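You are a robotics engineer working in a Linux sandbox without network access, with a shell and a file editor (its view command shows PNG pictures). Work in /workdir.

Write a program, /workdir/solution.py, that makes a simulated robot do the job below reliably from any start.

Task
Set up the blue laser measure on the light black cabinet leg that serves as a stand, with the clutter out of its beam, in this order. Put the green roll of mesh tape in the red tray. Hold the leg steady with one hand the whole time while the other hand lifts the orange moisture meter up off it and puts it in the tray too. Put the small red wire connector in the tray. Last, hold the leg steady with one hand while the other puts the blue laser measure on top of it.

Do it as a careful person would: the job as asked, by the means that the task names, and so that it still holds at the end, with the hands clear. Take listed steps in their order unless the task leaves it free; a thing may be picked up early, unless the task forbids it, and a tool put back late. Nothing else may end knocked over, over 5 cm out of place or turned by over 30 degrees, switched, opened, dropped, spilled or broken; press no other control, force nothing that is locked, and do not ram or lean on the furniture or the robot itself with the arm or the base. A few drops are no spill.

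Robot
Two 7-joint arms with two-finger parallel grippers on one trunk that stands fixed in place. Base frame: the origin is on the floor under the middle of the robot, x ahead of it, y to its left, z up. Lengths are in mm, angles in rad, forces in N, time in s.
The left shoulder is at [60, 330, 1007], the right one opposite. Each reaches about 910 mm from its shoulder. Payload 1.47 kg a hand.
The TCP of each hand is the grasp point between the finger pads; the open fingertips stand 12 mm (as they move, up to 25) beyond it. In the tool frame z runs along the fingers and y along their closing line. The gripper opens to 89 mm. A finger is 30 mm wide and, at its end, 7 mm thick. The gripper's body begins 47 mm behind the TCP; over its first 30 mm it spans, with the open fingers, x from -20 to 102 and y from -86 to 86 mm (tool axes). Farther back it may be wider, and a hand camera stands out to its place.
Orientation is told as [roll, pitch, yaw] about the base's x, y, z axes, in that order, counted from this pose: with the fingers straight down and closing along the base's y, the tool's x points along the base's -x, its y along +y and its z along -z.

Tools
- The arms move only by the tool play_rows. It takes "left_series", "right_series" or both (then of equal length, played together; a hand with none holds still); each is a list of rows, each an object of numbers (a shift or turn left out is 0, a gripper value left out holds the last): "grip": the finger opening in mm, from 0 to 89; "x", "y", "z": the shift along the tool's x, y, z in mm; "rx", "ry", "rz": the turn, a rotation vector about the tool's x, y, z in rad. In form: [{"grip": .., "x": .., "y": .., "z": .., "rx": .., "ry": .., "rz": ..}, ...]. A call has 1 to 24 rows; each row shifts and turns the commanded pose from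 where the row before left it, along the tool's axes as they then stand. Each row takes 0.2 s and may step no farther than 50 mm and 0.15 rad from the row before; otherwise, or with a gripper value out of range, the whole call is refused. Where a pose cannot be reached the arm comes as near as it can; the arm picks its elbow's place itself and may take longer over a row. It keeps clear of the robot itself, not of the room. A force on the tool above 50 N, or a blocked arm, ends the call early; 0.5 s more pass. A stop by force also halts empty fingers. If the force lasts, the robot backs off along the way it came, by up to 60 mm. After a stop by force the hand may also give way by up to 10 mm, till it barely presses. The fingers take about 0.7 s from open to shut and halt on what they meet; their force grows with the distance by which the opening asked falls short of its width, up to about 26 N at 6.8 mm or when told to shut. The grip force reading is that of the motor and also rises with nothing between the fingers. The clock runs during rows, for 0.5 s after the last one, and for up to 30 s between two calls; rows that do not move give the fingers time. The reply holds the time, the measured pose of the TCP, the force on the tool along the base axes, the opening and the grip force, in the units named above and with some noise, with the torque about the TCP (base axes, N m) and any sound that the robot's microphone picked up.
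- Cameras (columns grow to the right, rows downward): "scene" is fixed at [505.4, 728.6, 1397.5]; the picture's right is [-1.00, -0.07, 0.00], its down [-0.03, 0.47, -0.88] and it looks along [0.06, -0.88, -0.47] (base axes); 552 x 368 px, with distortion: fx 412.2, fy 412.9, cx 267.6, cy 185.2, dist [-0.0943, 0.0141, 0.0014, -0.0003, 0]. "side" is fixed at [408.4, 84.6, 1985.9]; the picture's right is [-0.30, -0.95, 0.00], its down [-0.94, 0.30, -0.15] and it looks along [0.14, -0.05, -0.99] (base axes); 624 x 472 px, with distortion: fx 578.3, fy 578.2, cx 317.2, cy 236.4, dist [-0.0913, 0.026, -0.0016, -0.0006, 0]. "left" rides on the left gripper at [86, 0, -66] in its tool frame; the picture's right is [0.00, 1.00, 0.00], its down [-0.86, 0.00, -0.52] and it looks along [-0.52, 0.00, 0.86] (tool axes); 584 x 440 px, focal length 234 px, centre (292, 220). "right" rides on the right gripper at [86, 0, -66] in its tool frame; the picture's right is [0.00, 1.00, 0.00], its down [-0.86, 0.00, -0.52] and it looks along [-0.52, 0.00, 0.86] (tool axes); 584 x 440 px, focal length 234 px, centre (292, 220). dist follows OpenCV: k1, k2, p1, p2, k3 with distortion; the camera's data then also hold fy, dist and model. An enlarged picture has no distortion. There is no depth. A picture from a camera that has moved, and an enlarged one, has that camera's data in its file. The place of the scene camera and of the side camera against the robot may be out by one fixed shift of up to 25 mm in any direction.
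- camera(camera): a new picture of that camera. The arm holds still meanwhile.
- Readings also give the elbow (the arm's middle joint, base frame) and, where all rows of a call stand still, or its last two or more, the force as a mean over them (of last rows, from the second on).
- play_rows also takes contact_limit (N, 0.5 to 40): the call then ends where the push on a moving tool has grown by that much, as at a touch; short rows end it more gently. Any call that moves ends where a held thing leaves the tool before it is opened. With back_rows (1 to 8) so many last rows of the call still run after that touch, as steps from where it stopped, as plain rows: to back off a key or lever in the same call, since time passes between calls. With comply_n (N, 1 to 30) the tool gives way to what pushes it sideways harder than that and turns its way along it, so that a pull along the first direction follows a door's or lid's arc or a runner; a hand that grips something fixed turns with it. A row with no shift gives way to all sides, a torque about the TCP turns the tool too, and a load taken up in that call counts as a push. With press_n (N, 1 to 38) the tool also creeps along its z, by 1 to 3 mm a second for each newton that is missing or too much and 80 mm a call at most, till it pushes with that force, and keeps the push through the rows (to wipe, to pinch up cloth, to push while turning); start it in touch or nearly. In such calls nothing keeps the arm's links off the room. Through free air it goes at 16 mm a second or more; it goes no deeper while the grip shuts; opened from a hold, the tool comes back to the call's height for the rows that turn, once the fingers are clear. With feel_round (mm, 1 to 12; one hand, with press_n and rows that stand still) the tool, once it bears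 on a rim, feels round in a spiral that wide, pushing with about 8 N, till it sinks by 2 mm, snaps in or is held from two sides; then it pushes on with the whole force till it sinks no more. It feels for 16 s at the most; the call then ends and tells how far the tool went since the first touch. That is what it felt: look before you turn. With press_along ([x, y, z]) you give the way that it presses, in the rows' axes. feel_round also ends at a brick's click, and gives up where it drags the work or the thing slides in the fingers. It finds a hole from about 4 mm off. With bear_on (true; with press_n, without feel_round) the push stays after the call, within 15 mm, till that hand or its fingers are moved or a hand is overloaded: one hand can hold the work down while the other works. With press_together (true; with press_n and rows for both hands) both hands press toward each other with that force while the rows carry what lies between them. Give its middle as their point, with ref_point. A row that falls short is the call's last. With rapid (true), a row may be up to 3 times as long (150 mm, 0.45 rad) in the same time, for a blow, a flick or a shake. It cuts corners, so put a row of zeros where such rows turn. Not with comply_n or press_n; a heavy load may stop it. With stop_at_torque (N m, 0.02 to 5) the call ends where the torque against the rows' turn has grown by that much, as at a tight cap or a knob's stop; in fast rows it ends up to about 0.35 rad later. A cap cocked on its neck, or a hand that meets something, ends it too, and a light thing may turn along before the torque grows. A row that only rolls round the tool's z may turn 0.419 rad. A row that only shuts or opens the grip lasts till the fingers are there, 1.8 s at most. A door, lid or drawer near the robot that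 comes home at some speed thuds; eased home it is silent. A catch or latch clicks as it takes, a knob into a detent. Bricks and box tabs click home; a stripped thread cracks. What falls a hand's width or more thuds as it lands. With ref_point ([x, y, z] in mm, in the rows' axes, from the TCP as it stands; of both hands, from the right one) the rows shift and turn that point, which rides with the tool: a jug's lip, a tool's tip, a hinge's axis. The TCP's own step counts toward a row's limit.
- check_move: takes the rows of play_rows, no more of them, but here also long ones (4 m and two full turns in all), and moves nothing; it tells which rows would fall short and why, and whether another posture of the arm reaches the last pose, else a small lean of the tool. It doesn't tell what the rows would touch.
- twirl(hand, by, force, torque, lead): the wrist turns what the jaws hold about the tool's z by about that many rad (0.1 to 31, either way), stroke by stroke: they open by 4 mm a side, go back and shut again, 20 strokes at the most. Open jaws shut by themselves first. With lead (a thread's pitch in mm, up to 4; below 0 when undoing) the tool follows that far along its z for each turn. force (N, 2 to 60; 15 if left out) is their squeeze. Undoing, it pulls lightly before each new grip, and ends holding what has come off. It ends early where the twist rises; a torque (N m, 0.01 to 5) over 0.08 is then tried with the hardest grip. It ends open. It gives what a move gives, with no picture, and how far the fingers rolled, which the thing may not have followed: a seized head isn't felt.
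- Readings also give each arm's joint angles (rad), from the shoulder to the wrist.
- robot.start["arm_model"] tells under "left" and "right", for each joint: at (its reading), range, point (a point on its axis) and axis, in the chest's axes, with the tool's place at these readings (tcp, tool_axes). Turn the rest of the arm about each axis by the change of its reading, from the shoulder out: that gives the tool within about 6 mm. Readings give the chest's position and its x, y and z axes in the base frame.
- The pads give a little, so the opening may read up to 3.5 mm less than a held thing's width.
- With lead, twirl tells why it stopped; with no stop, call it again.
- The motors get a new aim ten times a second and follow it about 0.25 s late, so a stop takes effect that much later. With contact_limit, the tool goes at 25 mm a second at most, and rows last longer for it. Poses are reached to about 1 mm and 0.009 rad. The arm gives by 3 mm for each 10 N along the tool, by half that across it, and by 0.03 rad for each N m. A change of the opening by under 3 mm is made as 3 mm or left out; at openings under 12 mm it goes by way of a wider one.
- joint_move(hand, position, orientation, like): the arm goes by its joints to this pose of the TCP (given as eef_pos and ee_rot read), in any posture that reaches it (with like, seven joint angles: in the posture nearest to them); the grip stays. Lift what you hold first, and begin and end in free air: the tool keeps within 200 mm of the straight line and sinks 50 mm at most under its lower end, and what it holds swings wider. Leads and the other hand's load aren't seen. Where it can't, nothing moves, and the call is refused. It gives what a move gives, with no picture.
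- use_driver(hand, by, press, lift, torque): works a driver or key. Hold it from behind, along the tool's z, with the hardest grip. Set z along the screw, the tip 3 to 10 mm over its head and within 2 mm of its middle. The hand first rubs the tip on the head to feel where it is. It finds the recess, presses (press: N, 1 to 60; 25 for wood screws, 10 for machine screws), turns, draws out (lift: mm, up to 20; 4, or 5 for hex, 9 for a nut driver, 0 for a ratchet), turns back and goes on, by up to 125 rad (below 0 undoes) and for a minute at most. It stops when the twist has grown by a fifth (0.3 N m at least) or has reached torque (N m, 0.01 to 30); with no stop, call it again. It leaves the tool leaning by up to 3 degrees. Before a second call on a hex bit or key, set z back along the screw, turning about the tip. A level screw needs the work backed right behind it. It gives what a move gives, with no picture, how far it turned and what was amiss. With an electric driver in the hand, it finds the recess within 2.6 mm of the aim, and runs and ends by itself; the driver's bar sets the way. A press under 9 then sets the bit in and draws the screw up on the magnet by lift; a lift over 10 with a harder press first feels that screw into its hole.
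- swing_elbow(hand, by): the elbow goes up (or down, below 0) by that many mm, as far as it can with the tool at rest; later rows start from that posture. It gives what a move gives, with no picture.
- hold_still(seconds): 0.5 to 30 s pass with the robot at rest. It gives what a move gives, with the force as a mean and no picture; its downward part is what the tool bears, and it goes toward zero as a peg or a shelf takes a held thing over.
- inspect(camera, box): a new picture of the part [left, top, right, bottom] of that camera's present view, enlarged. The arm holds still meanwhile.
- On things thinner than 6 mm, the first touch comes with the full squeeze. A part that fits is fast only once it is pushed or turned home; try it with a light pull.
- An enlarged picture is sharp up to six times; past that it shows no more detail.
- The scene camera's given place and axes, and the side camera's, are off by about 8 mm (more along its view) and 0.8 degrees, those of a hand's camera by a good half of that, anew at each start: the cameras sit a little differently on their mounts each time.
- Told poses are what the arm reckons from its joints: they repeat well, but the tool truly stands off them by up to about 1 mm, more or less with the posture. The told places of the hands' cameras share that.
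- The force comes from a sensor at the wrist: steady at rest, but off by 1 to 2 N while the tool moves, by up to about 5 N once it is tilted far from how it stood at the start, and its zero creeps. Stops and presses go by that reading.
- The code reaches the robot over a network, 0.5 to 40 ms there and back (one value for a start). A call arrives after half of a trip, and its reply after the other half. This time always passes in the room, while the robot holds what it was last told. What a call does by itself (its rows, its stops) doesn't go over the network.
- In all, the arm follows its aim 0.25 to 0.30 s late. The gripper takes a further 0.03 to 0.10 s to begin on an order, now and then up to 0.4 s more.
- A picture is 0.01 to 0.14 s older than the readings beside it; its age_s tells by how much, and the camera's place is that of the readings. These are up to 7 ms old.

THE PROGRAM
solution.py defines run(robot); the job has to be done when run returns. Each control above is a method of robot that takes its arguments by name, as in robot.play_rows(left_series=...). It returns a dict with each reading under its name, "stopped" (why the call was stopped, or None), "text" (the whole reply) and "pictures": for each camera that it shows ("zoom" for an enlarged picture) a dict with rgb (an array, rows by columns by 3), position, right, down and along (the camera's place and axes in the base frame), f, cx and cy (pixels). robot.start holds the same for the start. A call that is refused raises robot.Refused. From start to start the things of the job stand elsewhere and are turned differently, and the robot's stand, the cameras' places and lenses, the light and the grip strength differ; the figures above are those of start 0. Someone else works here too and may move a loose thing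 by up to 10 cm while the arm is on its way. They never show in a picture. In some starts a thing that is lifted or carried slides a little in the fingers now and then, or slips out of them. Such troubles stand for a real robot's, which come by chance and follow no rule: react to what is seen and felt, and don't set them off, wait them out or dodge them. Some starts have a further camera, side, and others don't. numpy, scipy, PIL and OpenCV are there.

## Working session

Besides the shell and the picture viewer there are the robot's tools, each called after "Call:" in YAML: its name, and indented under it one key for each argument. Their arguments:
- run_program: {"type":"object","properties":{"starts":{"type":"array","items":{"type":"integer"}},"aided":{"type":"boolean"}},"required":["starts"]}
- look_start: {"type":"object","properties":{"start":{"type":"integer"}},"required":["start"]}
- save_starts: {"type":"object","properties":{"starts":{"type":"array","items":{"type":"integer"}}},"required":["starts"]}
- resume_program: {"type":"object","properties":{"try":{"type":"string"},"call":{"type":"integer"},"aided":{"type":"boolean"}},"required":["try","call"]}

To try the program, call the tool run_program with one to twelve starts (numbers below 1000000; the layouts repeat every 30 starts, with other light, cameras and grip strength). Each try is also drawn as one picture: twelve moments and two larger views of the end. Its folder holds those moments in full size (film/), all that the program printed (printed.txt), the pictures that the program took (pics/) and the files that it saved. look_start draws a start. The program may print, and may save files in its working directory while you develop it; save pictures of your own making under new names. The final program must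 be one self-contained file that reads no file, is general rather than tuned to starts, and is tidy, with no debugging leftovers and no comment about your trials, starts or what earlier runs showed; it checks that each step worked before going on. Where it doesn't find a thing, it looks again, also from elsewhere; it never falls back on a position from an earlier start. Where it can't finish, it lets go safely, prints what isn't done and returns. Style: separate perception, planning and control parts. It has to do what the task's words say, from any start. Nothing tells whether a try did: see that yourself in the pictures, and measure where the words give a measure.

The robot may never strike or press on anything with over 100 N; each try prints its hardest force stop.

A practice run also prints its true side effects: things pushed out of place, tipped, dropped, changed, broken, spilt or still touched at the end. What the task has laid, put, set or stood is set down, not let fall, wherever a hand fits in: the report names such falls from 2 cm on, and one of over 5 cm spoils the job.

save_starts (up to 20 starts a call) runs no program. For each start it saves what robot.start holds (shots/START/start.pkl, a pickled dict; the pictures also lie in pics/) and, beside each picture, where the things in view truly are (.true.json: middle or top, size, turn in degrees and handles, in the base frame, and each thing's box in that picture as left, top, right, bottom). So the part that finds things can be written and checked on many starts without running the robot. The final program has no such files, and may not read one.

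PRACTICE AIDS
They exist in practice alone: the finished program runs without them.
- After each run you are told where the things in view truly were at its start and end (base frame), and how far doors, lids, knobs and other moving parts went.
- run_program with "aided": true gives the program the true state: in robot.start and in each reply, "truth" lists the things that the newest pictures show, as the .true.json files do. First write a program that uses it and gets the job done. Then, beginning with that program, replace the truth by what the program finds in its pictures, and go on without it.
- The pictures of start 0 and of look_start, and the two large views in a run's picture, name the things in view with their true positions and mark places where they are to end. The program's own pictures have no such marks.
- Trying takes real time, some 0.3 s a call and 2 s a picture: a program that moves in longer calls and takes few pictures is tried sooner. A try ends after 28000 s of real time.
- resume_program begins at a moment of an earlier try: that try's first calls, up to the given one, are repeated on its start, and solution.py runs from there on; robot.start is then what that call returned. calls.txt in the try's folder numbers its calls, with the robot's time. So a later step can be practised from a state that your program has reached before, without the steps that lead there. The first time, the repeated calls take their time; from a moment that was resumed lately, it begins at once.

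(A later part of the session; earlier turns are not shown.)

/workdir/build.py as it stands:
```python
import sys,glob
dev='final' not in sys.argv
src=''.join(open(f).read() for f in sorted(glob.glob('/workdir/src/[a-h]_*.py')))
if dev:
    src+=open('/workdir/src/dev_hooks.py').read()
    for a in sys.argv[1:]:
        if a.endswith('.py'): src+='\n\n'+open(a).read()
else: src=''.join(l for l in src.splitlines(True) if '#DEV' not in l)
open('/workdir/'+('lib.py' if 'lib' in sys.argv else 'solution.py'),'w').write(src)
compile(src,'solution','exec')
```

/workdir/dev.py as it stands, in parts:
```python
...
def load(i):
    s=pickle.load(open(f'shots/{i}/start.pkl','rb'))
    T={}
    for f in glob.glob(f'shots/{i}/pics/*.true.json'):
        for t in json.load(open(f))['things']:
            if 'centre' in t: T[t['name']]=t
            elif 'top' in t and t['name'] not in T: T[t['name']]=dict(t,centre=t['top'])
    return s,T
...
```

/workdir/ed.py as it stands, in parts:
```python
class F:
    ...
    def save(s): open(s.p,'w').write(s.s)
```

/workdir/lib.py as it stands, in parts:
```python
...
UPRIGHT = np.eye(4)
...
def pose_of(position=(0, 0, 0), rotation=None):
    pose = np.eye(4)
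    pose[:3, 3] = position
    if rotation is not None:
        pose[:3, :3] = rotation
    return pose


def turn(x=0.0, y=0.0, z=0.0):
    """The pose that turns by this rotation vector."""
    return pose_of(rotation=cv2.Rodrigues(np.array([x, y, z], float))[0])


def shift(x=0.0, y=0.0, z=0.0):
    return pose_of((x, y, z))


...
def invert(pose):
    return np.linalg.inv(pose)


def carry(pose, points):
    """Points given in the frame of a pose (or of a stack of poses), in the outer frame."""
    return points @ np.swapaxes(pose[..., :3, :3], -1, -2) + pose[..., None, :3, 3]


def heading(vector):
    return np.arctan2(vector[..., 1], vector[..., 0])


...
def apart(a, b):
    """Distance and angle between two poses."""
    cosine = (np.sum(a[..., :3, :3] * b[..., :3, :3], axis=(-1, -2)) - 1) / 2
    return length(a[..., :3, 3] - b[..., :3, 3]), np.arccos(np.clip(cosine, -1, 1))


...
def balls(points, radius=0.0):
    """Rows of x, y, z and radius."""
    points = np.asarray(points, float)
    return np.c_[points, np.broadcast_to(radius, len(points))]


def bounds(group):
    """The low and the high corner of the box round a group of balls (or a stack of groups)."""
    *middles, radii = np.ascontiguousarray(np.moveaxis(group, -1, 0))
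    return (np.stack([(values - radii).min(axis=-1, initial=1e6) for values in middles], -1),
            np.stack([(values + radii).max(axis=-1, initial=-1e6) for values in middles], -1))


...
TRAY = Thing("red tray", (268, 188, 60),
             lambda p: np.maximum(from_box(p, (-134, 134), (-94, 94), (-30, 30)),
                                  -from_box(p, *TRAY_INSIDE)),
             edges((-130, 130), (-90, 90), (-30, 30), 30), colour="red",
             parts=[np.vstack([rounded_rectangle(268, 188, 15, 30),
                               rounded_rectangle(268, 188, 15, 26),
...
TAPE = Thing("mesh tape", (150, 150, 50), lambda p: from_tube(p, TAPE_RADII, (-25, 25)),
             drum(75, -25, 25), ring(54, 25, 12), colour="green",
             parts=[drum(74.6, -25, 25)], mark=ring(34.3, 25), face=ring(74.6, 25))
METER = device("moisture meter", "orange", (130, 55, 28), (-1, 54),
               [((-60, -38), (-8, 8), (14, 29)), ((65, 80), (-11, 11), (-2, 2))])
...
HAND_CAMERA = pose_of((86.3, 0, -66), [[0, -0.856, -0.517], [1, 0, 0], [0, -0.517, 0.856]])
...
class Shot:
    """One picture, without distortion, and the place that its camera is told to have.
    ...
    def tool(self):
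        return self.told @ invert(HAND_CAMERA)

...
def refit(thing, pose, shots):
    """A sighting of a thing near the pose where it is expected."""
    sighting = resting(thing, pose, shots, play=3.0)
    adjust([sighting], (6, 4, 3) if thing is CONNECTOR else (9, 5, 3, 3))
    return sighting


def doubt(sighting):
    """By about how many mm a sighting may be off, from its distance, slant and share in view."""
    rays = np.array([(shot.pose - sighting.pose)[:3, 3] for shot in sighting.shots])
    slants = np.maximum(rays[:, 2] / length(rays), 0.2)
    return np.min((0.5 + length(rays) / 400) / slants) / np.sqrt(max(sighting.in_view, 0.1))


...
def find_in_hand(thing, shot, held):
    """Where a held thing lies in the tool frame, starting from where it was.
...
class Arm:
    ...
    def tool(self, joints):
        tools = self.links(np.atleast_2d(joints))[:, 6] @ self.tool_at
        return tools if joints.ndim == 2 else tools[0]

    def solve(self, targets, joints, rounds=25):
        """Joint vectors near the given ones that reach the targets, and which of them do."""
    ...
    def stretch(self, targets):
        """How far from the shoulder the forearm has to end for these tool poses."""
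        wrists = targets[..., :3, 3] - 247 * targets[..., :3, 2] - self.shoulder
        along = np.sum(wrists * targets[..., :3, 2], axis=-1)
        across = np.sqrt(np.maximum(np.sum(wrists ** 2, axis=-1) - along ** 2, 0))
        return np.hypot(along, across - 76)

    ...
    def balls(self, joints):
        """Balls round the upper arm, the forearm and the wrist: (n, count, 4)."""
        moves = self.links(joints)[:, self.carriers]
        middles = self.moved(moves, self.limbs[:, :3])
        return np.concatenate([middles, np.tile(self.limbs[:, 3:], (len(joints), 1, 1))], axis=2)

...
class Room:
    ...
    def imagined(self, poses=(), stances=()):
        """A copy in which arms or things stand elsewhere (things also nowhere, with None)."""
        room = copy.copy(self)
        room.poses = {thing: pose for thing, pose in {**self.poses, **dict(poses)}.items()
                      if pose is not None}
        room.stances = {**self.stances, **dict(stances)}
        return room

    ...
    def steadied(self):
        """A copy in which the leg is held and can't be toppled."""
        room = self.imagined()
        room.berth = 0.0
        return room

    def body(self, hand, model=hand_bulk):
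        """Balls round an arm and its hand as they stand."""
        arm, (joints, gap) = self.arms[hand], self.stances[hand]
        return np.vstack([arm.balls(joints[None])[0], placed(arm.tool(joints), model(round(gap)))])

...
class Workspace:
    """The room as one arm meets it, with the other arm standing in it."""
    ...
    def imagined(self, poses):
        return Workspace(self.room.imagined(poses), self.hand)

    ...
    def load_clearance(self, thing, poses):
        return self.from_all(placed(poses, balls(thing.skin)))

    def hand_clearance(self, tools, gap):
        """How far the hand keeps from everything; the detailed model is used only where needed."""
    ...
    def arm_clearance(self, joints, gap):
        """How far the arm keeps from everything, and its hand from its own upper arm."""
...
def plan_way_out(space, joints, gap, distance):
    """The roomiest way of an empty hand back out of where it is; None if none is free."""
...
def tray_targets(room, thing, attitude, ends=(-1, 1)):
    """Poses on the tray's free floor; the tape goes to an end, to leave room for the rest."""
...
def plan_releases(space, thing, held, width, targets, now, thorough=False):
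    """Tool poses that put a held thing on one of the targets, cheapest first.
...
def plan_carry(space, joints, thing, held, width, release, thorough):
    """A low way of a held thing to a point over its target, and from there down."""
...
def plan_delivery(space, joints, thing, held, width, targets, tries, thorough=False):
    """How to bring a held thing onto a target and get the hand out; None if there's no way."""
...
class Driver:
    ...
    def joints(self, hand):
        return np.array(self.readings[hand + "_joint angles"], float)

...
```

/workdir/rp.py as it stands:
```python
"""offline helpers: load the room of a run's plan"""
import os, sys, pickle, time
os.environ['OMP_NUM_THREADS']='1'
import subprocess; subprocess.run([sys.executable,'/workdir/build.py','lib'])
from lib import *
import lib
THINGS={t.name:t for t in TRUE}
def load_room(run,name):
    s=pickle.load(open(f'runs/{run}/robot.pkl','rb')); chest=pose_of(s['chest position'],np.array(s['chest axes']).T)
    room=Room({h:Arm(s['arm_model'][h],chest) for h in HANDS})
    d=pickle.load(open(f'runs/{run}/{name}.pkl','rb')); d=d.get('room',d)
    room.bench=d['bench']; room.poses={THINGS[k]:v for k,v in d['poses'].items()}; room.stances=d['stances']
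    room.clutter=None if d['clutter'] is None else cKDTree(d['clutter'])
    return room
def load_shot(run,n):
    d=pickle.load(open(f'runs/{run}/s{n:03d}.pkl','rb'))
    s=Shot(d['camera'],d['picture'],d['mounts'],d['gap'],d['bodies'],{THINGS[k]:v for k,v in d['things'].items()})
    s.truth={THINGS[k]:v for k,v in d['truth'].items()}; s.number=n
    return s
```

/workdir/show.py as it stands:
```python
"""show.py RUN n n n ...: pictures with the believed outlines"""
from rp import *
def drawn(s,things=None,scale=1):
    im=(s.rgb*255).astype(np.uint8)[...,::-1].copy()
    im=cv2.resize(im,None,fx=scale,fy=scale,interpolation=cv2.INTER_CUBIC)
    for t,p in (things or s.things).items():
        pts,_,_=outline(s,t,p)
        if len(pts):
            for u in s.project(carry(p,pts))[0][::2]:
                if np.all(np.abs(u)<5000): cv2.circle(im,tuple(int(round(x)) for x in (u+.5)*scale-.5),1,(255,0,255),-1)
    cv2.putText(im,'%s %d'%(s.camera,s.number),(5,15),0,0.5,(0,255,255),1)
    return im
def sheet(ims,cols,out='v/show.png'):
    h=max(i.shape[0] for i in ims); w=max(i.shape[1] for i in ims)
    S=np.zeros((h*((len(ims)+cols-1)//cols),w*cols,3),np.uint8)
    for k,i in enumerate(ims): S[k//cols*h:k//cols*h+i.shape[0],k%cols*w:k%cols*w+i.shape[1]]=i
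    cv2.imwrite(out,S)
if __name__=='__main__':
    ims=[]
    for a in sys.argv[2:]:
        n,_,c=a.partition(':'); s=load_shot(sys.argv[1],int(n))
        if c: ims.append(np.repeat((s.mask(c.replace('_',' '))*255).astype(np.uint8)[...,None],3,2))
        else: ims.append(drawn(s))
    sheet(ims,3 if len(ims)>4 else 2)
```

```bash
cd /workdir && python - <<'E'
from PIL import Image, ImageDraw
import json
ns=['073_left','075_left','078_left','089_left','104_right','106_right','110_right','111_right','115_right','120_right','137_right','141_right']
m=Image.new('RGB',(400*4,300*3))
for i,n in enumerate(ns):
    im=Image.open(f'runs/044_start207/pics/{n}.png').resize((400,300)); ImageDraw.Draw(im).text((4,4),n,fill='yellow')
    m.paste(im,((i%4)*400,(i//4)*300))
    d=json.load(open(f'runs/044_start207/pics/{n}.json')); print(n,{k:d[k] for k in d if k in('position','along')})
m.save('/workdir/pics/mm207.png')
E
sed -n 1,275p src/f_task.py | grep -v '#DEV' | grep -v '^$'
```

```text
073_left {'position': [700.5, 180.1, 1129.6], 'along': [-0.0814, -0.7376, -0.6703]}
075_left {'position': [700.0, 180.5, 1055.0], 'along': [-0.0814, -0.737, -0.671]}
078_left {'position': [700.0, 180.6, 1055.3], 'along': [-0.081, -0.7368, -0.6712]}
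089_left {'position': [670.9, 175.5, 1129.9], 'along': [0.0285, -0.7407, -0.6713]}
104_right {'position': [644.5, -2.9, 1111.7], 'along': [-0.0897, -0.0884, -0.992]}
106_right {'position': [677.6, 28.2, 1112.7], 'along': [-0.0842, -0.0936, -0.992]}
110_right {'position': [672.3, 22.4, 1123.7], 'along': [-0.0394, -0.0417, -0.9984]}
111_right {'position': [672.2, 22.0, 1124.0], 'along': [-0.0391, -0.0417, -0.9984]}
115_right {'position': [672.5, 22.3, 1113.8], 'along': [-0.0377, -0.0404, -0.9985]}
120_right {'position': [592.2, -21.8, 1212.3], 'along': [0.2791, 0.1605, -0.9468]}
137_right {'position': [673.0, 22.0, 1124.4], 'along': [0.0345, 0.0326, -0.9989]}
141_right {'position': [673.6, 21.5, 1136.1], 'along': [0.0334, 0.0314, -0.9989]}
# ======================================================================================
# The task
# ======================================================================================
class Setback(Exception):
    """Something went wrong; the step starts again from a fresh look."""
class Moved(Setback):
    """A thing is not where the plan has it."""
class Unfinished(Exception):
    """A step can't be done."""
def displacement(thing, before, after):
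    """How far the parts of a thing have moved, leaving out the turn of a round one."""
    distance, angle = apart(before, after)
    if thing.round:
        angle = length(after[:3, 2] - before[:3, 2])
    return distance + angle * thing.radius
class Lookout:
    """Keeps the model of the room in step with what the cameras show.
    doubts tells how far each thing's place may be off, lost holds the things that are not
    where the model has them, fallen those that have slipped, and load is the thing in a hand.
    """
    def __init__(self, driver):
        start = driver.readings
        chest = pose_of(start["chest position"], np.array(start["chest axes"]).T)
        self.driver = driver
        self.room = Room({hand: Arm(start["arm_model"][hand], chest) for hand in HANDS})
        self.mounts = {camera: np.zeros(6) for camera in start["pictures"]}
        self.fixed_cameras = [camera for camera in start["pictures"] if camera not in HANDS]
        self.doubts = {}
        self.lost = set()
        self.fallen = set()
        self.load = None
    def now(self):
        """The room with the arms where they stand."""
        driver = self.driver
        for hand, arm in self.room.arms.items():
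            joints, _ = arm.solve(driver.tool(hand)[None], driver.joints(hand)[None], rounds=3)
            self.room.stances[hand] = joints[0], driver.gap(hand)
        return self.room
    def shoot(self, camera, picture=None):
        room, load = self.now(), self.load
        things = dict(room.poses)
        if load:
            things[load.thing] = self.driver.tool(load.hand) @ load.held
        bodies = np.vstack([room.body(hand) for hand in HANDS if hand != camera])
        gap = self.driver.gap(camera) if camera in HANDS else None
        picture = picture or self.driver.picture(camera)
        shot = Shot(camera, picture, self.mounts, gap, bodies, things, room.bench)
        return shot
    def shoot_fixed(self):
        return [self.shoot(camera) for camera in self.fixed_cameras]
    def take_stock(self, shots):
        """Find the large things and the bench, and correct the cameras' mounts on them."""
        room = self.room
        for thing in (TRAY, METER, TAPE, LASER):
            if thing not in room.poses:
                rests = [(LEG_TOP if thing is METER else BENCH_TOP, UPRIGHT)]
                found = filter(None, (find(thing, [shot], rests) for shot in shots))
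                best = max(found, default=None,
                           key=lambda one: merit(one) + 0.3 * (one.shots[0].camera != "scene"))
                room.poses.update({thing: best.pose} if best else {})
        if METER in room.poses and LEG not in room.poses:
            room.poses[LEG] = LEG.standing(*room.poses[METER][:2, 3], BENCH_TOP)
        for sighting in align_cameras(shots, room.poses.items()):
            room.poses[sighting.shape] = sighting.pose
        bench = find_bench(shots, room.poses.items())
        room.bench = room.bench if bench is None else bench
    def over_tray(self, pose, margin=0.0):
        tray = self.room.poses.get(TRAY)
        return tray is not None and from_box((invert(tray) @ pose)[:3, 3], *TRAY_INSIDE) < margin
    def is_on_leg(self, thing):
        poses = self.room.poses
        return (LEG in poses and length((poses[thing] - poses[LEG])[:2, 3]) < 14
                and poses[thing][2, 2] > 0.99 and abs(thing.foot(poses[thing]) - LEG_TOP) < 5)
    def seek(self, thing, shots):
        """The best sighting of a thing anywhere in these pictures, or None."""
        poses = self.room.poses
        bearers = {BENCH_TOP: None}
        if TRAY in poses and thing in (TAPE, METER, LASER):
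            bearers[TRAY_FLOOR] = TRAY
        if LEG in poses and thing in (METER, LASER):
            bearers[LEG_TOP] = LEG
        if TAPE in poses and thing in self.fallen - {TAPE}:
            bearers[poses[TAPE][2, 3] + TAPE.size[2] / 2] = TAPE
        def allowed(pose):
            bearer = bearers[min(bearers, key=lambda level: abs(level - thing.foot(pose)))]
            if bearer in (LEG, TAPE):
                return length((pose - poses[bearer])[:2, 3]) < (130 if bearer is LEG else 80)
            return (self.room.over_bench(pose[None, :3, 3], 5 if thing is CONNECTOR else -15)[0]
                    and (TRAY_FLOOR not in bearers or self.over_tray(pose) == (bearer is TRAY)))
        attitudes = ATTITUDES[thing] if thing in self.fallen else [UPRIGHT]
        known = {one: pose for one, pose in poses.items()
                 if thing is CONNECTOR and one in (TRAY, LASER, METER, TAPE)}
        close = all(shot.camera in HANDS for shot in shots)
        found = find(thing, shots, list(itertools.product(bearers, attitudes)), known, allowed,
                     may_lean=close and thing in self.fallen - {CONNECTOR})
        return found
    def spot(self, thing, shots):
        """Look for a thing all over these pictures; tells whether it was found."""
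        found = self.seek(thing, shots)
        if found is not None:
            self.record(found)
        return found is not None
    def shows(self, thing, shot):
        """Look for a thing where it should be, and else all over a picture."""
        if thing in self.room.poses and thing not in self.lost:
            self.doubts[thing] = np.inf
            self.observe([shot])
            if np.isfinite(self.doubts[thing]):
                return True
        found = self.spot(thing, [shot])
        if found:
            self.observe([shot])
        return found
    def record(self, sighting):
        """Note where a thing is seen; what lies in the tray goes with it."""
        poses, thing, pose = self.room.poses, sighting.shape, sighting.pose
        if thing is TRAY and TRAY in poses:
            pose = pose @ turn(z=np.pi * (pose[:3, 0] @ poses[TRAY][:3, 0] < 0))
            if displacement(TRAY, poses[TRAY], pose) > 15:
                for one in [one for one in poses if one is not TRAY and self.over_tray(poses[one])]:
                    self.expect(one, pose @ invert(poses[TRAY]) @ poses[one])
        poses[thing], self.doubts[thing] = pose, doubt(sighting)
        self.lost.discard(thing)
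    def expect(self, thing, pose):
        """Note where a thing should be after it was handled."""
        self.room.poses[thing], self.doubts[thing] = pose, np.inf
        self.lost.discard(thing)
    def observe(self, shots):
        """Check the things against these pictures; gives those that are seen."""
        poses, seen = self.room.poses, set()
        for thing in list(poses):
            if thing is CONNECTOR and self.over_tray(poses[thing]):
                continue
            sighting = refit(thing, poses[thing], shots)
            if sighting.in_view < 0.15:
                continue
            close = shots[0].camera in HANDS
            clear_view = sighting.in_view > 0.45 and doubt(sighting) < (4 if close else 10)
            rival = clear_view and sighting.support < (0.72 if close else 0.5) and self.seek(
                thing, shots)
            if rival and (sighting.support < 0.38 or merit(rival) > sighting.support + 0.15
                          and not may_be_mixed_up(sighting, rival)):
                seen.add(thing)
                self.record(rival)
            elif sighting.support > 0.38:
                seen.add(thing)
                moved = displacement(thing, poses[thing], sighting.pose)
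                if sighting.in_view > 0.3 and sighting.support > 0.45 and doubt(sighting) < max(
                        1.3 * self.doubts.get(thing, 2.5), moved / (2.5 if close else 6)):
                    self.record(sighting)
            elif clear_view and sighting.support < 0.22:
                self.lost.add(thing)
        self.lost -= seen | {LEG for thing in seen if self.is_on_leg(thing)}
        return seen
    def confirms(self, thing, shot):
        """Whether a picture bears out that a thing lies where it was set down."""
        seen, pose = self.observe([shot]), self.room.poses[thing]
        if thing is not CONNECTOR or not self.over_tray(pose):
            return thing in seen
        if refit(thing, pose, [shot]).support > 0.42:
            return True
        # Red on red may not show; then it is enough that it doesn't lie beside the tray.
        stray = self.seek(thing, [shot])
        return stray is None or not self.over_tray(stray.pose, margin=40)
    def weigh_up_load(self, shot):
        """Measure how the held thing lies in the hand."""
        load = self.load
        held = None if load.thing in (CONNECTOR, LEG) else find_in_hand(load.thing, shot, load.held)
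        if held is not None:
            load.held = held
            shot.things[load.thing] = shot.tool @ held
    def lose_load(self):
        """Note that the held thing has fallen, somewhere under the hand."""
        load, self.load = self.load, None
        thing, pose = load.thing, self.driver.tool(load.hand) @ load.held
        self.expect(thing, thing.standing(*pose[:2, 3], BENCH_TOP, heading(pose[:, 0])))
        self.fallen.add(thing)
        self.spot(thing, [self.shoot(load.hand)])
        self.lost.add(thing)
class Hands:
    """The moves of the hands, each checked as it goes.
    hold is the grasp of the hand that steadies the leg; trails are the ways the hands came in.
    """
    def __init__(self, driver, lookout):
        self.driver, self.lookout, self.room = driver, lookout, lookout.room
        self.hold = None
        self.trails = {hand: [] for hand in HANDS}
    def space(self, hand):
        return Workspace(self.lookout.now(), hand)
    def free(self):
        return [hand for hand in HANDS if not (self.hold and self.hold.hand == hand)]
    def travel(self, hand, joints):
        """Move an empty hand through free air; tells whether there was a way."""
        space = self.space(hand)
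        if apart(self.driver.tool(hand), space.arm.tool(joints))[0] < 5 and np.allclose(
                space.joints, joints, atol=0.15):
            return True
        stops = plan_travel(space, space.joints, joints, space.gap)
        for stop in stops or ():
            self.trails[hand] = []
            stopped = self.driver.swing(hand, space.arm, stop)
            if stopped:
                raise Setback(f"the {hand} arm was stopped: {stopped}")
        return stops is not None
    def park(self, *hands):
        for hand in hands:
            home = home_joints(self.room.arms[hand], hand)
            if not self.travel(hand, home):
                self.back_out(hand)
            if self.travel(hand, home):
                self.driver.set_gap(hand, OPEN)
    def view(self, hand, point, unlike=(), slant=0.0):
        """Bring a hand's camera to a view of a point; gives its azimuth, or None."""
        views = [view for view in plan_views(self.space(hand), point, slant)
                 if all(abs(wrap(view.azimuth - azimuth)) > 0.9 for azimuth in unlike)]
        for view in views[:4]:
            if self.travel(hand, view.joints):
                self.driver.set_gap(hand, OPEN)
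                return view.azimuth
        return None
    def follow(self, hand, waypoints, **options):
        for waypoint in waypoints:
            stopped = self.driver.glide(hand, waypoint, **options)
            stopped = stopped or self.driver.is_leaning(hand) and "its arm touched something"
            distance, angle = apart(self.driver.tool(hand), waypoint)
            if stopped or distance > 6 or angle > 0.06:
                raise Setback(f"the {hand} hand was stopped: {stopped or 'it fell short'}")
    def back_out(self, hand):
        """Take an empty hand out from among the things."""
```

View /workdir/pics/mm207.png

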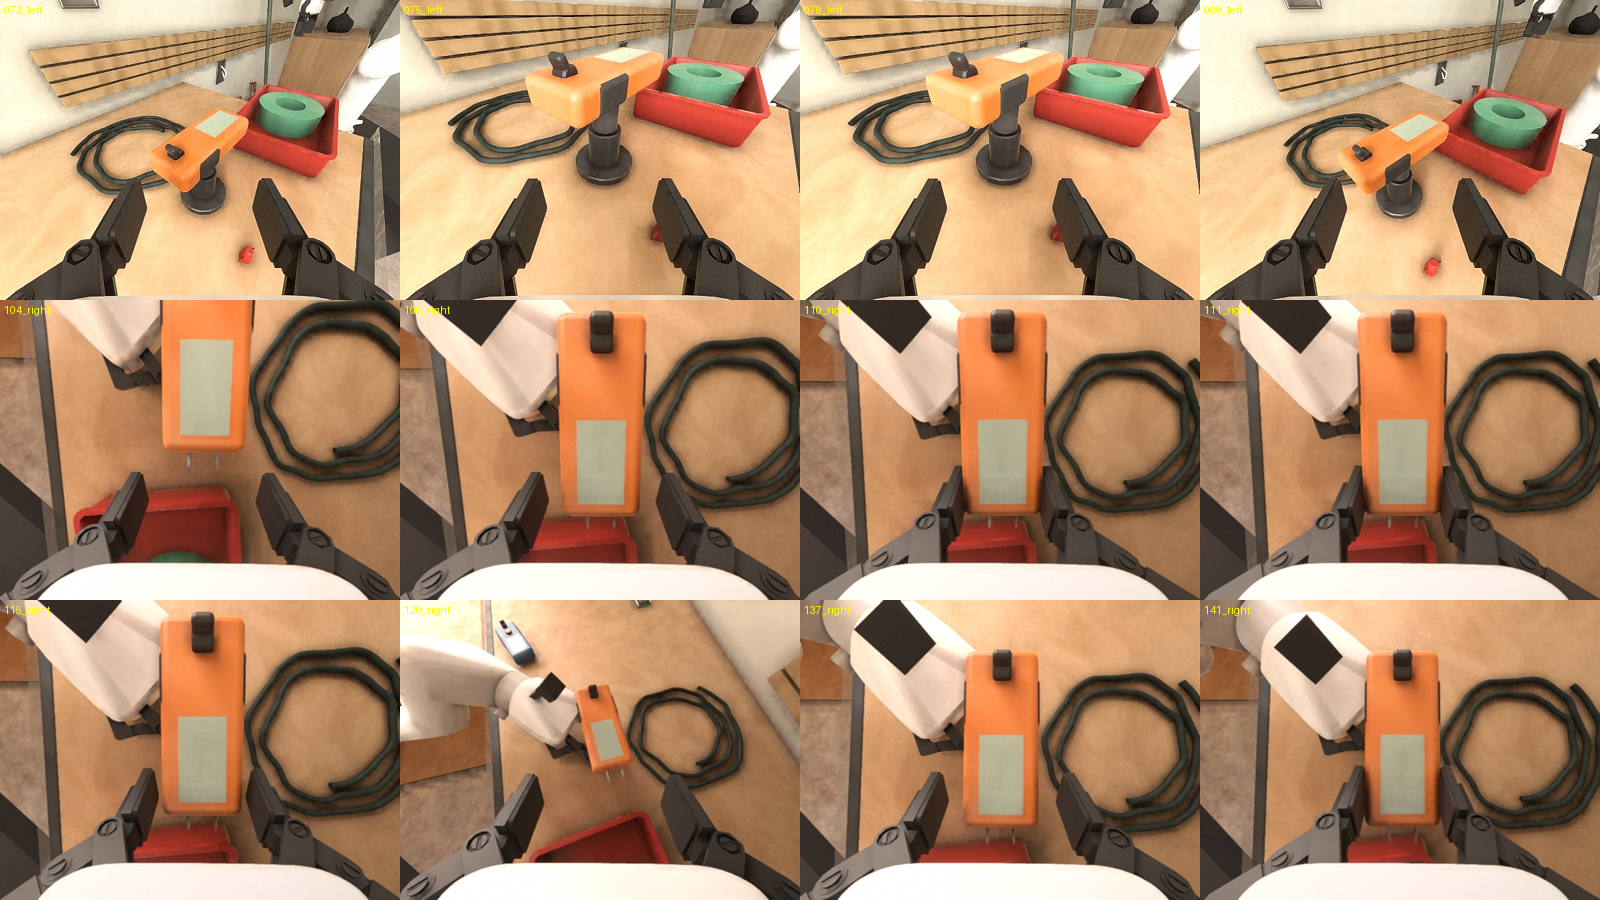

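```bash
cd /workdir && python build.py && cat tr.sh && cat show2.py | head -40
```

```text
# tr.sh RUN: the main lines of a trace
grep -v "  fit \|  > \| bench \|clutter" runs/$1/trace.txt | cut -c1-${2:-150}
"""show2.py RUNPREFIX start:n[:mask] ..."""
from show import *
ims=[]
for a in sys.argv[2:]:
    st,n,*c=a.split(':'); s=load_shot(f'{sys.argv[1]}_start{st}',int(n))
    im=np.repeat((s.mask(c[0].replace('_',' '))*255).astype(np.uint8)[...,None],3,2) if c else drawn(s)
    cv2.putText(im,'start '+st,(120,15),0,0.5,(0,255,255),1); ims.append(im)
sheet(ims,3 if len(ims)>4 else 2)
```

Call:
run_program:
  starts: [207,210]
  aided: true

```text
start 207: the program ran to its end; ended at 346 s after 179 calls; force stops 0; side effects: none; picture: runs/045_start207/film.png
truly, at the start (base frame, mm): mesh tape middle [704.0, -370.0, 915.0], turned -160.0 degrees; punch list tray top [458.0, -130.0, 894.0], turned 50.0 degrees; cabinet leg middle [677.0, 30.0, 940.0], turned -135.0 degrees; moisture meter middle [672.0, 25.0, 1004.0], turned -135.0 degrees; wire connector middle [636.0, 127.0, 903.0], turned -155.0 degrees; laser measure middle [817.0, 375.0, 905.0], turned -115.0 degrees; moisture meter power switch middle [713.0, 65.0, 1025.0], turned to -0.0 degrees (shut 0.0, open 50.0); punch list tray middle [458.0, -130.0, 920.0], turned 50.0 degrees
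truly, at the end (base frame, mm): mesh tape middle [433.0, -169.0, 919.0], turned -112.0 degrees; punch list tray top [458.0, -130.0, 894.0], turned 50.0 degrees; cabinet leg middle [678.0, 31.0, 940.0], turned -143.0 degrees; moisture meter middle [497.0, -75.0, 908.0], turned 140.0 degrees; wire connector middle [436.0, -170.0, 907.0], turned -165.0 degrees; laser measure middle [678.0, 30.0, 1005.0], turned 180.0 degrees
truly, parts that move: moisture meter power switch turns from 0 (shut) to 50 (open) degrees: -0 at the start, -0 to -0 on the way, -0 at the end; bar clamp screw handle turns from 0 (shut) to 2160 (open) degrees: 0 at the start, 0 to 0 on the way, 0 at the end; laser measure measure key slides from 0 (shut) to 4 (open) mm: -0 at the start, -0 to -0 on the way, -0 at the end; laser measure power switch turns from 0 (shut) to 50 (open) degrees: 0 at the start, 0 to 0 on the way, -0 at the end
Trying again to put the moisture meter in the red tray: the cabinet leg is not where it was
All four steps are done.

start 210: the program ran to its end; ended at 350 s after 180 calls; force stops 0; side effects: none; picture: runs/045_start210/film.png
truly, at the start (base frame, mm): mesh tape middle [691.0, -322.0, 915.0], turned -83.0 degrees; punch list tray top [529.0, -105.0, 894.0], turned -45.0 degrees; cabinet leg middle [706.0, 72.0, 940.0], turned -135.0 degrees; moisture meter middle [700.0, 67.0, 1004.0], turned -135.0 degrees; wire connector middle [601.0, 47.0, 903.0], turned 110.0 degrees; laser measure middle [735.0, 214.0, 905.0], turned -9.0 degrees; punch list tray middle [529.0, -105.0, 920.0], turned -45.0 degrees; moisture meter power switch middle [741.0, 108.0, 1025.0], turned to -0.0 degrees (shut 0.0, open 50.0); laser measure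 power switch middle [688.0, 222.0, 927.0], turned to 0.0 degrees (shut 0.0, open 50.0)
truly, at the end (base frame, mm): mesh tape middle [557.0, -140.0, 919.0], turned -80.0 degrees; cabinet leg middle [705.0, 71.0, 940.0], turned -135.0 degrees; moisture meter middle [472.0, -47.0, 908.0], turned -127.0 degrees; wire connector middle [564.0, -138.0, 907.0], turned 117.0 degrees; laser measure middle [706.0, 71.0, 1005.0], turned -100.0 degrees
truly, parts that move: moisture meter power switch turns from 0 (shut) to 50 (open) degrees: -0 at the start, -0 to -0 on the way, -0 at the end; laser measure power switch turns from 0 (shut) to 50 (open) degrees: 0 at the start, 0 to 0 on the way, -0 at the end; laser measure measure key slides from 0 (shut) to 4 (open) mm: -0 at the start, -0 to -0 on the way, -0 at the end
All four steps are done.
```

```bash
cd /workdir && cp final_v2.py solution.py && awk -F'|' '$1+0>112 && $1+0<225' runs/045_start207/trace.txt | grep -v "  > " | grep -v "fit tray\|fit tape\|fit connector\|fit measure" | cut -c1-170 | head -70; ls runs/045_start207/p*.pkl; cat runs/044_start207/pics/110_right.json
```

```text
119.0|  69 ===== moisture meter
119.0|  69       fit meter s21,s22 [ 677.    29.1 1004. ] -135 up 1 sup 0.86 view 0.38 moved 0.12 err [-0.3 -1.2 -0. ]
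119.0|  89 PLAN 2 r 4.3(g1.4 t34 x48 o28|d2.0 sh0 cl2) hold 0.6 spare 54 slope 11
143.4|  89       fit meter l23 [ 677.4   29.4 1004. ] -135 up 1 sup 0.86 view 1.00 moved 0.56 err [ 0.1 -0.9 -0. ]
143.4|  89       fit leg l23 [683.3  33.2 940. ] -0 up 1 sup 0.19 view 0.38 moved 1.86 err [6.3 3.2 0. ]
143.4|  89       spot connector l23 [635.9 125.6 903. ] 0 up 1 sup 0.87 view 1.00 moved 6.34 err [-0.1 -1.4  0. ]
147.1|  89       fit meter l24 [ 677.2   29.5 1004. ] -134 up 1 sup 0.86 view 1.00 moved 0.27 err [-0.1 -0.8 -0. ]
147.1|  89       fit leg l24 [682.2  32.3 940. ] -0 up 1 sup 0.16 view 0.60 moved 2.84 err [5.2 2.3 0. ]
147.1|  89       spot leg l24 [677.3  26.9 940. ] -0 up 1 sup 1.00 view 0.60 moved 9.51 err [ 0.3 -3.1  0. ]
148.3|  90       fit meter l25 [ 677.2   29.5 1004. ] -134 up 1 sup 0.84 view 1.00 moved 0.23 err [-0.1 -0.8 -0. ]
148.3|  90       fit leg l25 [677.3  26.7 940. ] -0 up 1 sup 1.00 view 0.59 moved 0.21 err [ 0.3 -3.3  0. ]
149.5|  90 SETBACK the cabinet leg is not where it was
156.1|  90       fit meter s26,s27 [ 677.4   29.5 1004. ] -135 up 1 sup 0.86 view 0.38 moved 0.12 err [ 0.1 -0.8 -0. ]
156.1| 112 PLAN 3 r 4.8(g1.6 t24 x54 o28|d2.1 sh0 cl2) hold 0.7 spare 49 slope 11
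182.5| 112       fit meter l28 [ 677.4   29.3 1004. ] -135 up 1 sup 0.80 view 1.00 moved 0.12 err [ 0.1 -1.  -0. ]
182.5| 112       fit leg l28 [677.9  27.4 940. ] -0 up 1 sup 1.00 view 0.34 moved 0.89 err [ 0.9 -2.6  0. ]
186.1| 112       fit meter l29 [ 677.1   29.5 1004. ] -135 up 1 sup 0.84 view 1.00 moved 0.41 err [-0.2 -0.8 -0. ]
186.1| 112       fit leg l29 [677.5  27.2 940. ] -0 up 1 sup 0.98 view 0.67 moved 0.48 err [ 0.5 -2.8  0. ]
188.6| 112       fit meter l30 [ 677.2   29.1 1004. ] -135 up 1 sup 0.97 view 1.00 moved 0.29 err [-0.1 -1.2 -0. ]
188.6| 112       fit leg l30 [677.7  27.3 940. ] -0 up 1 sup 0.96 view 0.55 moved 0.23 err [ 0.7 -2.7  0. ]
191.1| 112       fit leg l31 [676.9  27.4 940. ] -0 up 1 sup 0.54 view 0.28 moved 0.75 err [-0.1 -2.6  0. ]
199.1| 113       fit meter r32 [ 677.8   28.7 1004. ] -135 up 1 sup 0.94 view 0.32 moved 0.66 err [ 0.5 -0.6 -0. ]
201.6| 113       fit meter r33 [ 677.9   28.5 1004. ] -135 up 1 sup 0.97 view 0.59 moved 0.88 err [ 0.6 -0.8 -0. ]
204.0| 113       fit meter r34 [ 677.5   28.1 1004. ] -135 up 1 sup 0.92 view 0.79 moved 0.52 err [ 0.2 -1.2 -0. ]
206.9| 113 gripped moisture meter 54.80 55
208.0| 113 in hand moisture meter 0.90 0.64 True [-0.7  0.3  0.8] [-0.7 -1.  -0.1] s35 err [ 0.4 -1.2  0.4]
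208.0| 113 delivery 2.10 short 0 cl 6.14 [502.2 -77.9 908. ]
208.0| 113 in hand moisture meter 0.89 0.65 True [-0.   0.1 -0. ] [-0.4 -0.1 -0.2] s36 err [ 1.3 -1.2  0.1]
211.2| 114 in hand moisture meter 0.94 0.85 True [-0.  -0.3  0.4] [1.1 0.4 0.5] s37 err [ 0.4 -0.4  0.4]
213.7| 114 in hand moisture meter 1.00 0.85 True [-0.1 -0.  -0. ] [-0.2  0.5 -0.1] s38 err [ 1.3 -0.6  0. ]
213.7| 114       fit leg r38 [679.7  29.9 940. ] -0 up 1 sup 0.82 view 0.23 moved 3.23 err [ 2.7 -0.1  0. ]
213.7| 114       spot tape r38 [ 433.8 -169.8  919. ] 0 up 1 sup 0.73 view 0.86 moved 0.79 err [ 0.8 -0.8  0. ]
219.8| 114 set down True [-0.1  0.1  0.9]
224.0| 114       fit leg r39 [678.5  29.5 940. ] -0 up 1 sup 0.69 view 0.88 moved 2.32 err [ 1.5 -0.5  0. ]
224.0| 114       spot leg r39 none
224.0| 114       spot connector r39 [637.  127.4 903. ] 0 up 1 sup 0.75 view 0.46 moved 1.79 err [ 1.   0.4 -0. ]
224.0| 114       spot tape r39 [ 433.  -168.9  919. ] -0 up 1 sup 0.64 view 0.75 moved 1.11 err [-0.   0.1  0. ]
224.0| 114       fit meter r39 [503.4 -80.1 908. ] 140 up 1 sup 1.00 view 1.00 moved 2.43 err [ 0.6 -0.3 -0. ]
runs/045_start207/p01.pkl
runs/045_start207/p02.pkl
runs/045_start207/p03.pkl
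runs/045_start207/p04.pkl
runs/045_start207/p05.pkl
{"position": [672.3, 22.4, 1123.7], "right": [0.7037, -0.7105, 0.0019], "down": [-0.7095, -0.7024, 0.0573], "along": [-0.0394, -0.0417, -0.9984], "f": 234.3, "cx": 292.0, "cy": 220.0, "age_s": 0.049}
```

```bash
cd /workdir && cat > q46.py <<'E'
from rp import *
import json
from PIL import Image
run='045_start207'
room=load_room(run,'s035'); s=load_shot(run,35)
def pic(n):
    d=json.load(open(f'runs/044_start207/pics/{n}.json')); d['rgb']=np.array(Image.open(f'runs/044_start207/pics/{n}.png').convert('RGB')); return d
def tool_of(d):
    cam=pose_of(d['position'],np.array([d['right'],d['down'],d['along']]).T); t=cam@invert(HAND_CAMERA)
    t[:3,:3]=Rotation.from_matrix(t[:3,:3]).as_matrix(); return t
for hand,n in (('left','096_left'),('right','110_right')):
    arm=room.arms[hand]; t=tool_of(pic(n)); q0,g=room.stances[hand]
    q,ok=arm.solve(t[None],q0[None]); print(hand,ok,apart(t,arm.tool(q0)),q[0]); room.stances[hand]=(q[0],g)
raw=pickle.load(open(f'runs/{run}/s035.pkl','rb'))
p=pic('110_right'); tool=tool_of(p)
held=invert(tool)@shift(677.5,28.5,1016)@turn(z=np.radians(-135))
things=dict(room.poses); things[METER]=tool@held
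shot=Shot('right',p,raw['mounts'],raw['gap'],room.body('left'),things,room.bench)
h=find_in_hand(METER,shot,held); print('held',None if h is None else (shot.tool@h)[:3,3], apart(shot.tool,tool))
held=h
for th,pose in room.poses.items():
    f=refit(th,pose,[shot]); print(th.name,pose[:3,3],f.pose[:3,3],'sup %.2f view %.2f doubt %.1f'%(f.support,f.in_view,doubt(f)))
def choose(room,held,targets):
    wary=room.wary().steadied()
    for k,(model,tries,th) in enumerate(((wary,4,False),(room,6,False),(room,12,True))):
        sp=Workspace(model,'right'); t0=time.process_time()
        d=plan_delivery(sp,sp.joints,METER,held,sp.gap,targets,tries,th)
        rel=plan_releases(sp,METER,held,sp.gap,targets,sp.arm.tool(sp.joints),th)
        print('  ',k,'releases',len(rel),None if d is None else ('%.2f'%d.cost,d.short,'%.1f'%d.carry.clearance),'%.1fs'%(time.process_time()-t0))
        if d: break
for dx,dy in ((0,0),(2,2),(3,3),(4,4),(0,4),(4,0),(-3,-3)):
    r=room.imagined({TAPE:shift(dx,dy)@room.poses[TAPE]})
    tg=tray_targets(r,METER,UPRIGHT); print('tape',dx,dy,'targets',len(tg[0])); choose(r,held,tg)
sp=Workspace(room,'right'); print('clear now', sp.hand_clearance(tool[None],sp.gap), sp.arm_clearance(sp.joints[None],sp.gap), sp.load_clearance(METER,(tool@held)[None]), 'stretch',sp.arm.stretch(tool[None]), 'top',bounds(sp.arm.balls(sp.joints[None])[0])[1])
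E
python q46.py
```

```text
left [ True] (np.float64(0.8825772791672838), np.float64(0.007739456730308559)) [-0.4  0.9  0.7  1.5  1.1  1.  -2.1]
right [ True] (np.float64(1.878438866873475), np.float64(0.004287917621711325)) [ 0.8  0.3 -0.4  1.6  0.4  0.8 -0.5]Traceback (most recent call last):
  File "/workdir/q46.py", line 19, in <module>
    h=find_in_hand(METER,shot,held); print('held',None if h is None else (shot.tool@h)[:3,3], apart(shot.tool,tool))
  File "/workdir/lib.py", line 801, in find_in_hand
    note('in hand', thing.name, best.support, best.in_view, best is unmoved, (invert(held) @ invert(tool) @ best.pose)[:3, 3], np.degrees(Rotation.from_matrix((invert(tool) @ best.pose @ invert(held))[:3, :3]).as_rotvec()), 's%d' % shot.number, off_truth(shot, thing, best.pose))  #DEV
                                                                                                                                                                                                                                        ^^^^^^^^^^^
AttributeError: 'Shot' object has no attribute 'number'
```

```bash
cd /workdir && sed -i 's/^h=find_in_hand/shot.number=0; shot.truth={k:None for k in TRUE}\nh=find_in_hand/' q46.py && python q46.py
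```

```text
left [ True] (np.float64(0.8825772791672838), np.float64(0.007739456730308559)) [-0.4  0.9  0.7  1.5  1.1  1.  -2.1]
right [ True] (np.float64(1.878438866873475), np.float64(0.004287917621711325)) [ 0.8  0.3 -0.4  1.6  0.4  0.8 -0.5]
held [ 678.1   28.  1014.9] (np.float64(0.006354728987344645), np.float64(0.004999958333782537))
red tray [ 458.1 -131.   920. ] [ 457.6 -132.4  920. ] sup 0.59 view 0.14 doubt 5.7
laser measure [818.5 378.  905. ] [818.5 378.  905. ] sup 0.00 view 0.00 doubt 10.2
cabinet leg [677.7  27.3 940. ] [677.7  27.3 940. ] sup 0.00 view 0.00 doubt 3.1
wire connector [635.8 126.  903. ] [635.8 126.  903. ] sup 0.00 view 0.00 doubt 4.0
mesh tape [ 434.4 -169.2  919. ] [ 434.4 -169.2  919. ] sup 0.00 view 0.00 doubt 7.8
tape 0 0 targets 160
   0 releases 21 None 0.4s
   1 releases 34 None 0.4s
   2 releases 50 None 3.0s
tape 2 2 targets 160
   0 releases 12 None 0.5s
   1 releases 16 None 0.5s
   2 releases 58 ('3.03', 0, '4.6') 3.0s
tape 3 3 targets 160
   0 releases 10 ('2.40', 0, '6.0') 0.3s
tape 4 4 targets 160
   0 releases 19 ('2.53', 0, '6.0') 0.2s
tape 0 4 targets 160
   0 releases 9 None 0.5s
   1 releases 14 None 0.5s
   2 releases 58 ('3.02', 0, '4.6') 3.1s
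tape 4 0 targets 160
   0 releases 16 None 0.4s
   1 releases 19 None 0.5s
   2 releases 61 ('3.04', 0, '4.6') 3.2s
tape -3 -3 targets 160
   0 releases 12 None 0.4s
   1 releases 13 None 0.4s
   2 releases 67 None 3.2s
clear now [16.3] [18.7] [7.8] stretch [525.] top [ 558.3  -28.8 1381.1]
```

```bash
cd /workdir && cat >> q46.py <<'E'
print('-----')
tg=tray_targets(room,METER,UPRIGHT)
for th in (False,True):
  sp=Workspace(room,'right'); tried=[]
  for rel in plan_releases(sp,METER,held,sp.gap,tg,tool,th):
    if any(np.all(np.less(apart(rel.tool,t),(25,0.3))) for t in tried): continue
    tried.append(rel.tool)
    c=plan_carry(sp,sp.joints,METER,held,sp.gap,rel,th)
    after=sp.imagined({METER:rel.target})
    wo=c and [plan_way_out(after,c.path[-1],sp.gap+s,70) for s in (22,14,8)]
    print(th,'%.2f'%rel.cost,rel.short,carry(invert(room.poses[TRAY]),rel.target[None,:3,3])[0],'yaw %.0f'%np.degrees(heading(rel.target[:,0])),'tilt %.0f'%np.degrees(np.arccos(-rel.tool[2,2])),'carry',c and '%.1f'%c.clearance, 'out',wo and [w and '%.1f'%w.clearance for w in wo], 'cl', sp.hand_clearance(rel.tool[None],sp.gap), sp.hand_clearance(np.array([shift(z=z)@rel.tool for z in (8,16,24,32,40,56)]),sp.gap))
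print('n', len(tg[0])); 
loc=invert(room.poses[TRAY])@tg[0]; print(Counter(np.round(np.degrees(heading(loc[:,:,0])))))
E
python q46.py | sed -n '/-----/,$p'
```

```text
-----
False 1.24 0 [ 75.  -6. -12.] yaw 148 tilt 25 carry None out None cl [0.2] [ 6.5  6.5  6.5  6.5 10.6 18.4]
False 2.16 0 [ 81.   6. -12.] yaw -48 tilt 20 carry None out None cl [5.8] [ 7.5  7.5  7.9 10.4 12.3 17.9]
True 1.24 0 [ 75.  -6. -12.] yaw 148 tilt 25 carry None out None cl [0.2] [ 6.5  6.5  6.5  6.5 10.6 18.4]
True 1.89 0 [ 78.   6. -12.] yaw -48 tilt 25 carry None out None cl [0.2] [ 4.7  4.7  4.7  4.7  8.3 15.7]
n 160
Counter({np.float64(90.0): 33, np.float64(-90.0): 33, np.float64(-82.0): 25, np.float64(98.0): 24, np.float64(82.0): 24, np.float64(-98.0): 21})
```

View /workdir/runs/044_start210/film.png

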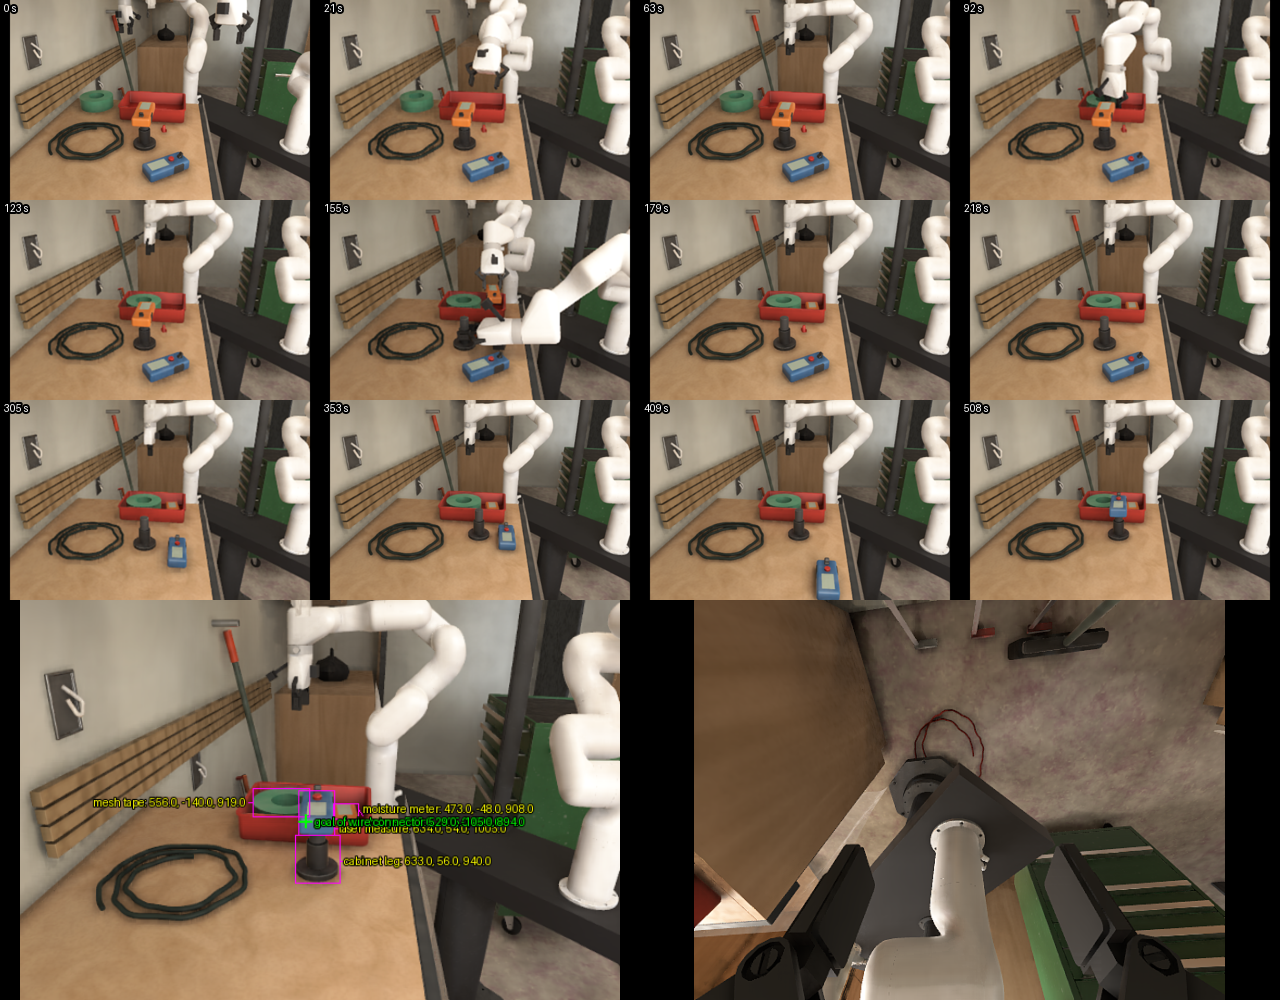

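```bash
cd /workdir && sed -n 130,241p runs/044_start210/calls.txt | awk '{printf "%s:%d:%s ",$1,$2,substr($4,1,1)}'; echo; ls runs/044_start210/pics/*.png | tail -62 | xargs -n1 basename | sed 's/.png//' | tr '\n' ' '; cat ed.py
```

```text
130:263:c 131:265:p 132:265:c 133:267:p 134:267:c 135:269:j 136:271:p 137:271:c 138:273:j 139:273:c 140:273:c 141:304:p 142:306:j 143:308:j 144:308:c 145:310:p 146:310:c 147:312:p 148:312:c 149:314:p 150:317:p 151:319:p 152:321:p 153:323:j 154:325:j 155:326:p 156:328:j 157:328:c 158:330:j 159:331:c 160:331:c 161:337:p 162:340:j 163:340:c 164:344:p 165:344:c 166:345:h 167:345:c 168:346:h 169:349:p 170:352:j 171:353:p 172:353:c 173:353:c 174:384:p 175:387:j 176:387:c 177:389:p 178:389:c 179:390:p 180:390:c 181:393:p 182:399:p 183:400:p 184:402:p 185:404:p 186:405:j 187:407:p 188:407:c 189:409:j 190:409:c 191:409:c 192:440:p 193:443:j 194:445:j 195:447:j 196:447:c 197:449:p 198:449:c 199:451:p 200:451:c 201:454:p 202:455:p 203:459:j 204:459:c 205:462:p 206:462:c 207:464:p 208:464:c 209:467:p 210:468:p 211:468:c 212:470:p 213:470:c 214:473:p 215:473:c 216:475:p 217:475:c 218:477:p 219:477:c 220:478:p 221:478:c 222:480:p 223:480:c 224:480:p 225:481:p 226:483:p 227:486:p 228:488:p 229:488:c 230:490:j 231:491:j 232:494:j 233:495:p 234:497:p 235:499:p 236:499:c 237:501:j 238:503:j 239:504:j 240:507:j 241:508:p 
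079_right 082_right 085_right 086_right 088_right 091_right 098_right 103_left 108_scene 109_side 112_left 115_left 117_left 120_left 122_left 125_left 127_left 134_left 138_scene 139_side 143_left 145_left 147_left 149_left 153_left 155_left 157_left 160_left 162_scene 163_side 168_right 170_right 172_right 182_left 184_scene 185_side 188_left 190_left 192_left 198_scene 199_side 203_left 205_left 207_left 216_left 218_scene 219_side 225_right 227_right 229_right 233_left 235_left 238_left 241_left 243_left 245_left 247_left 249_left 251_left 253_left 259_left 267_right class F:
    def __init__(s,p): s.p='/workdir/src/'+p; s.s=open(s.p).read()
    def sub(s,a,b):
        assert a in s.s, a[:70]
        s.s=s.s.replace(a,b); return s
    def rep(s,a,b,new):
        i=s.s.index(a); j=s.s.index(b,i) if b else len(s.s)
        s.s=s.s[:i]+new+s.s[j:]; return s
    def add(s,t): s.s+=t; return s
    def save(s): open(s.p,'w').write(s.s)
```

```bash
cd /workdir && python - <<'E'
from PIL import Image, ImageDraw
ns=['162_scene','172_right','182_left','184_scene','188_left','190_left','192_left','198_scene']
m=Image.new('RGB',(400*4,300*2))
for i,n in enumerate(ns):
    im=Image.open(f'runs/044_start210/pics/{n}.png')
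    if 'scene' in n: im=im.crop((160,140,440,350))
    im=im.resize((400,300)); ImageDraw.Draw(im).text((4,4),n,fill='yellow')
    m.paste(im,((i%4)*400,(i//4)*300))
m.save('/workdir/pics/mm210.png')
E
```

```text
(no output)
```

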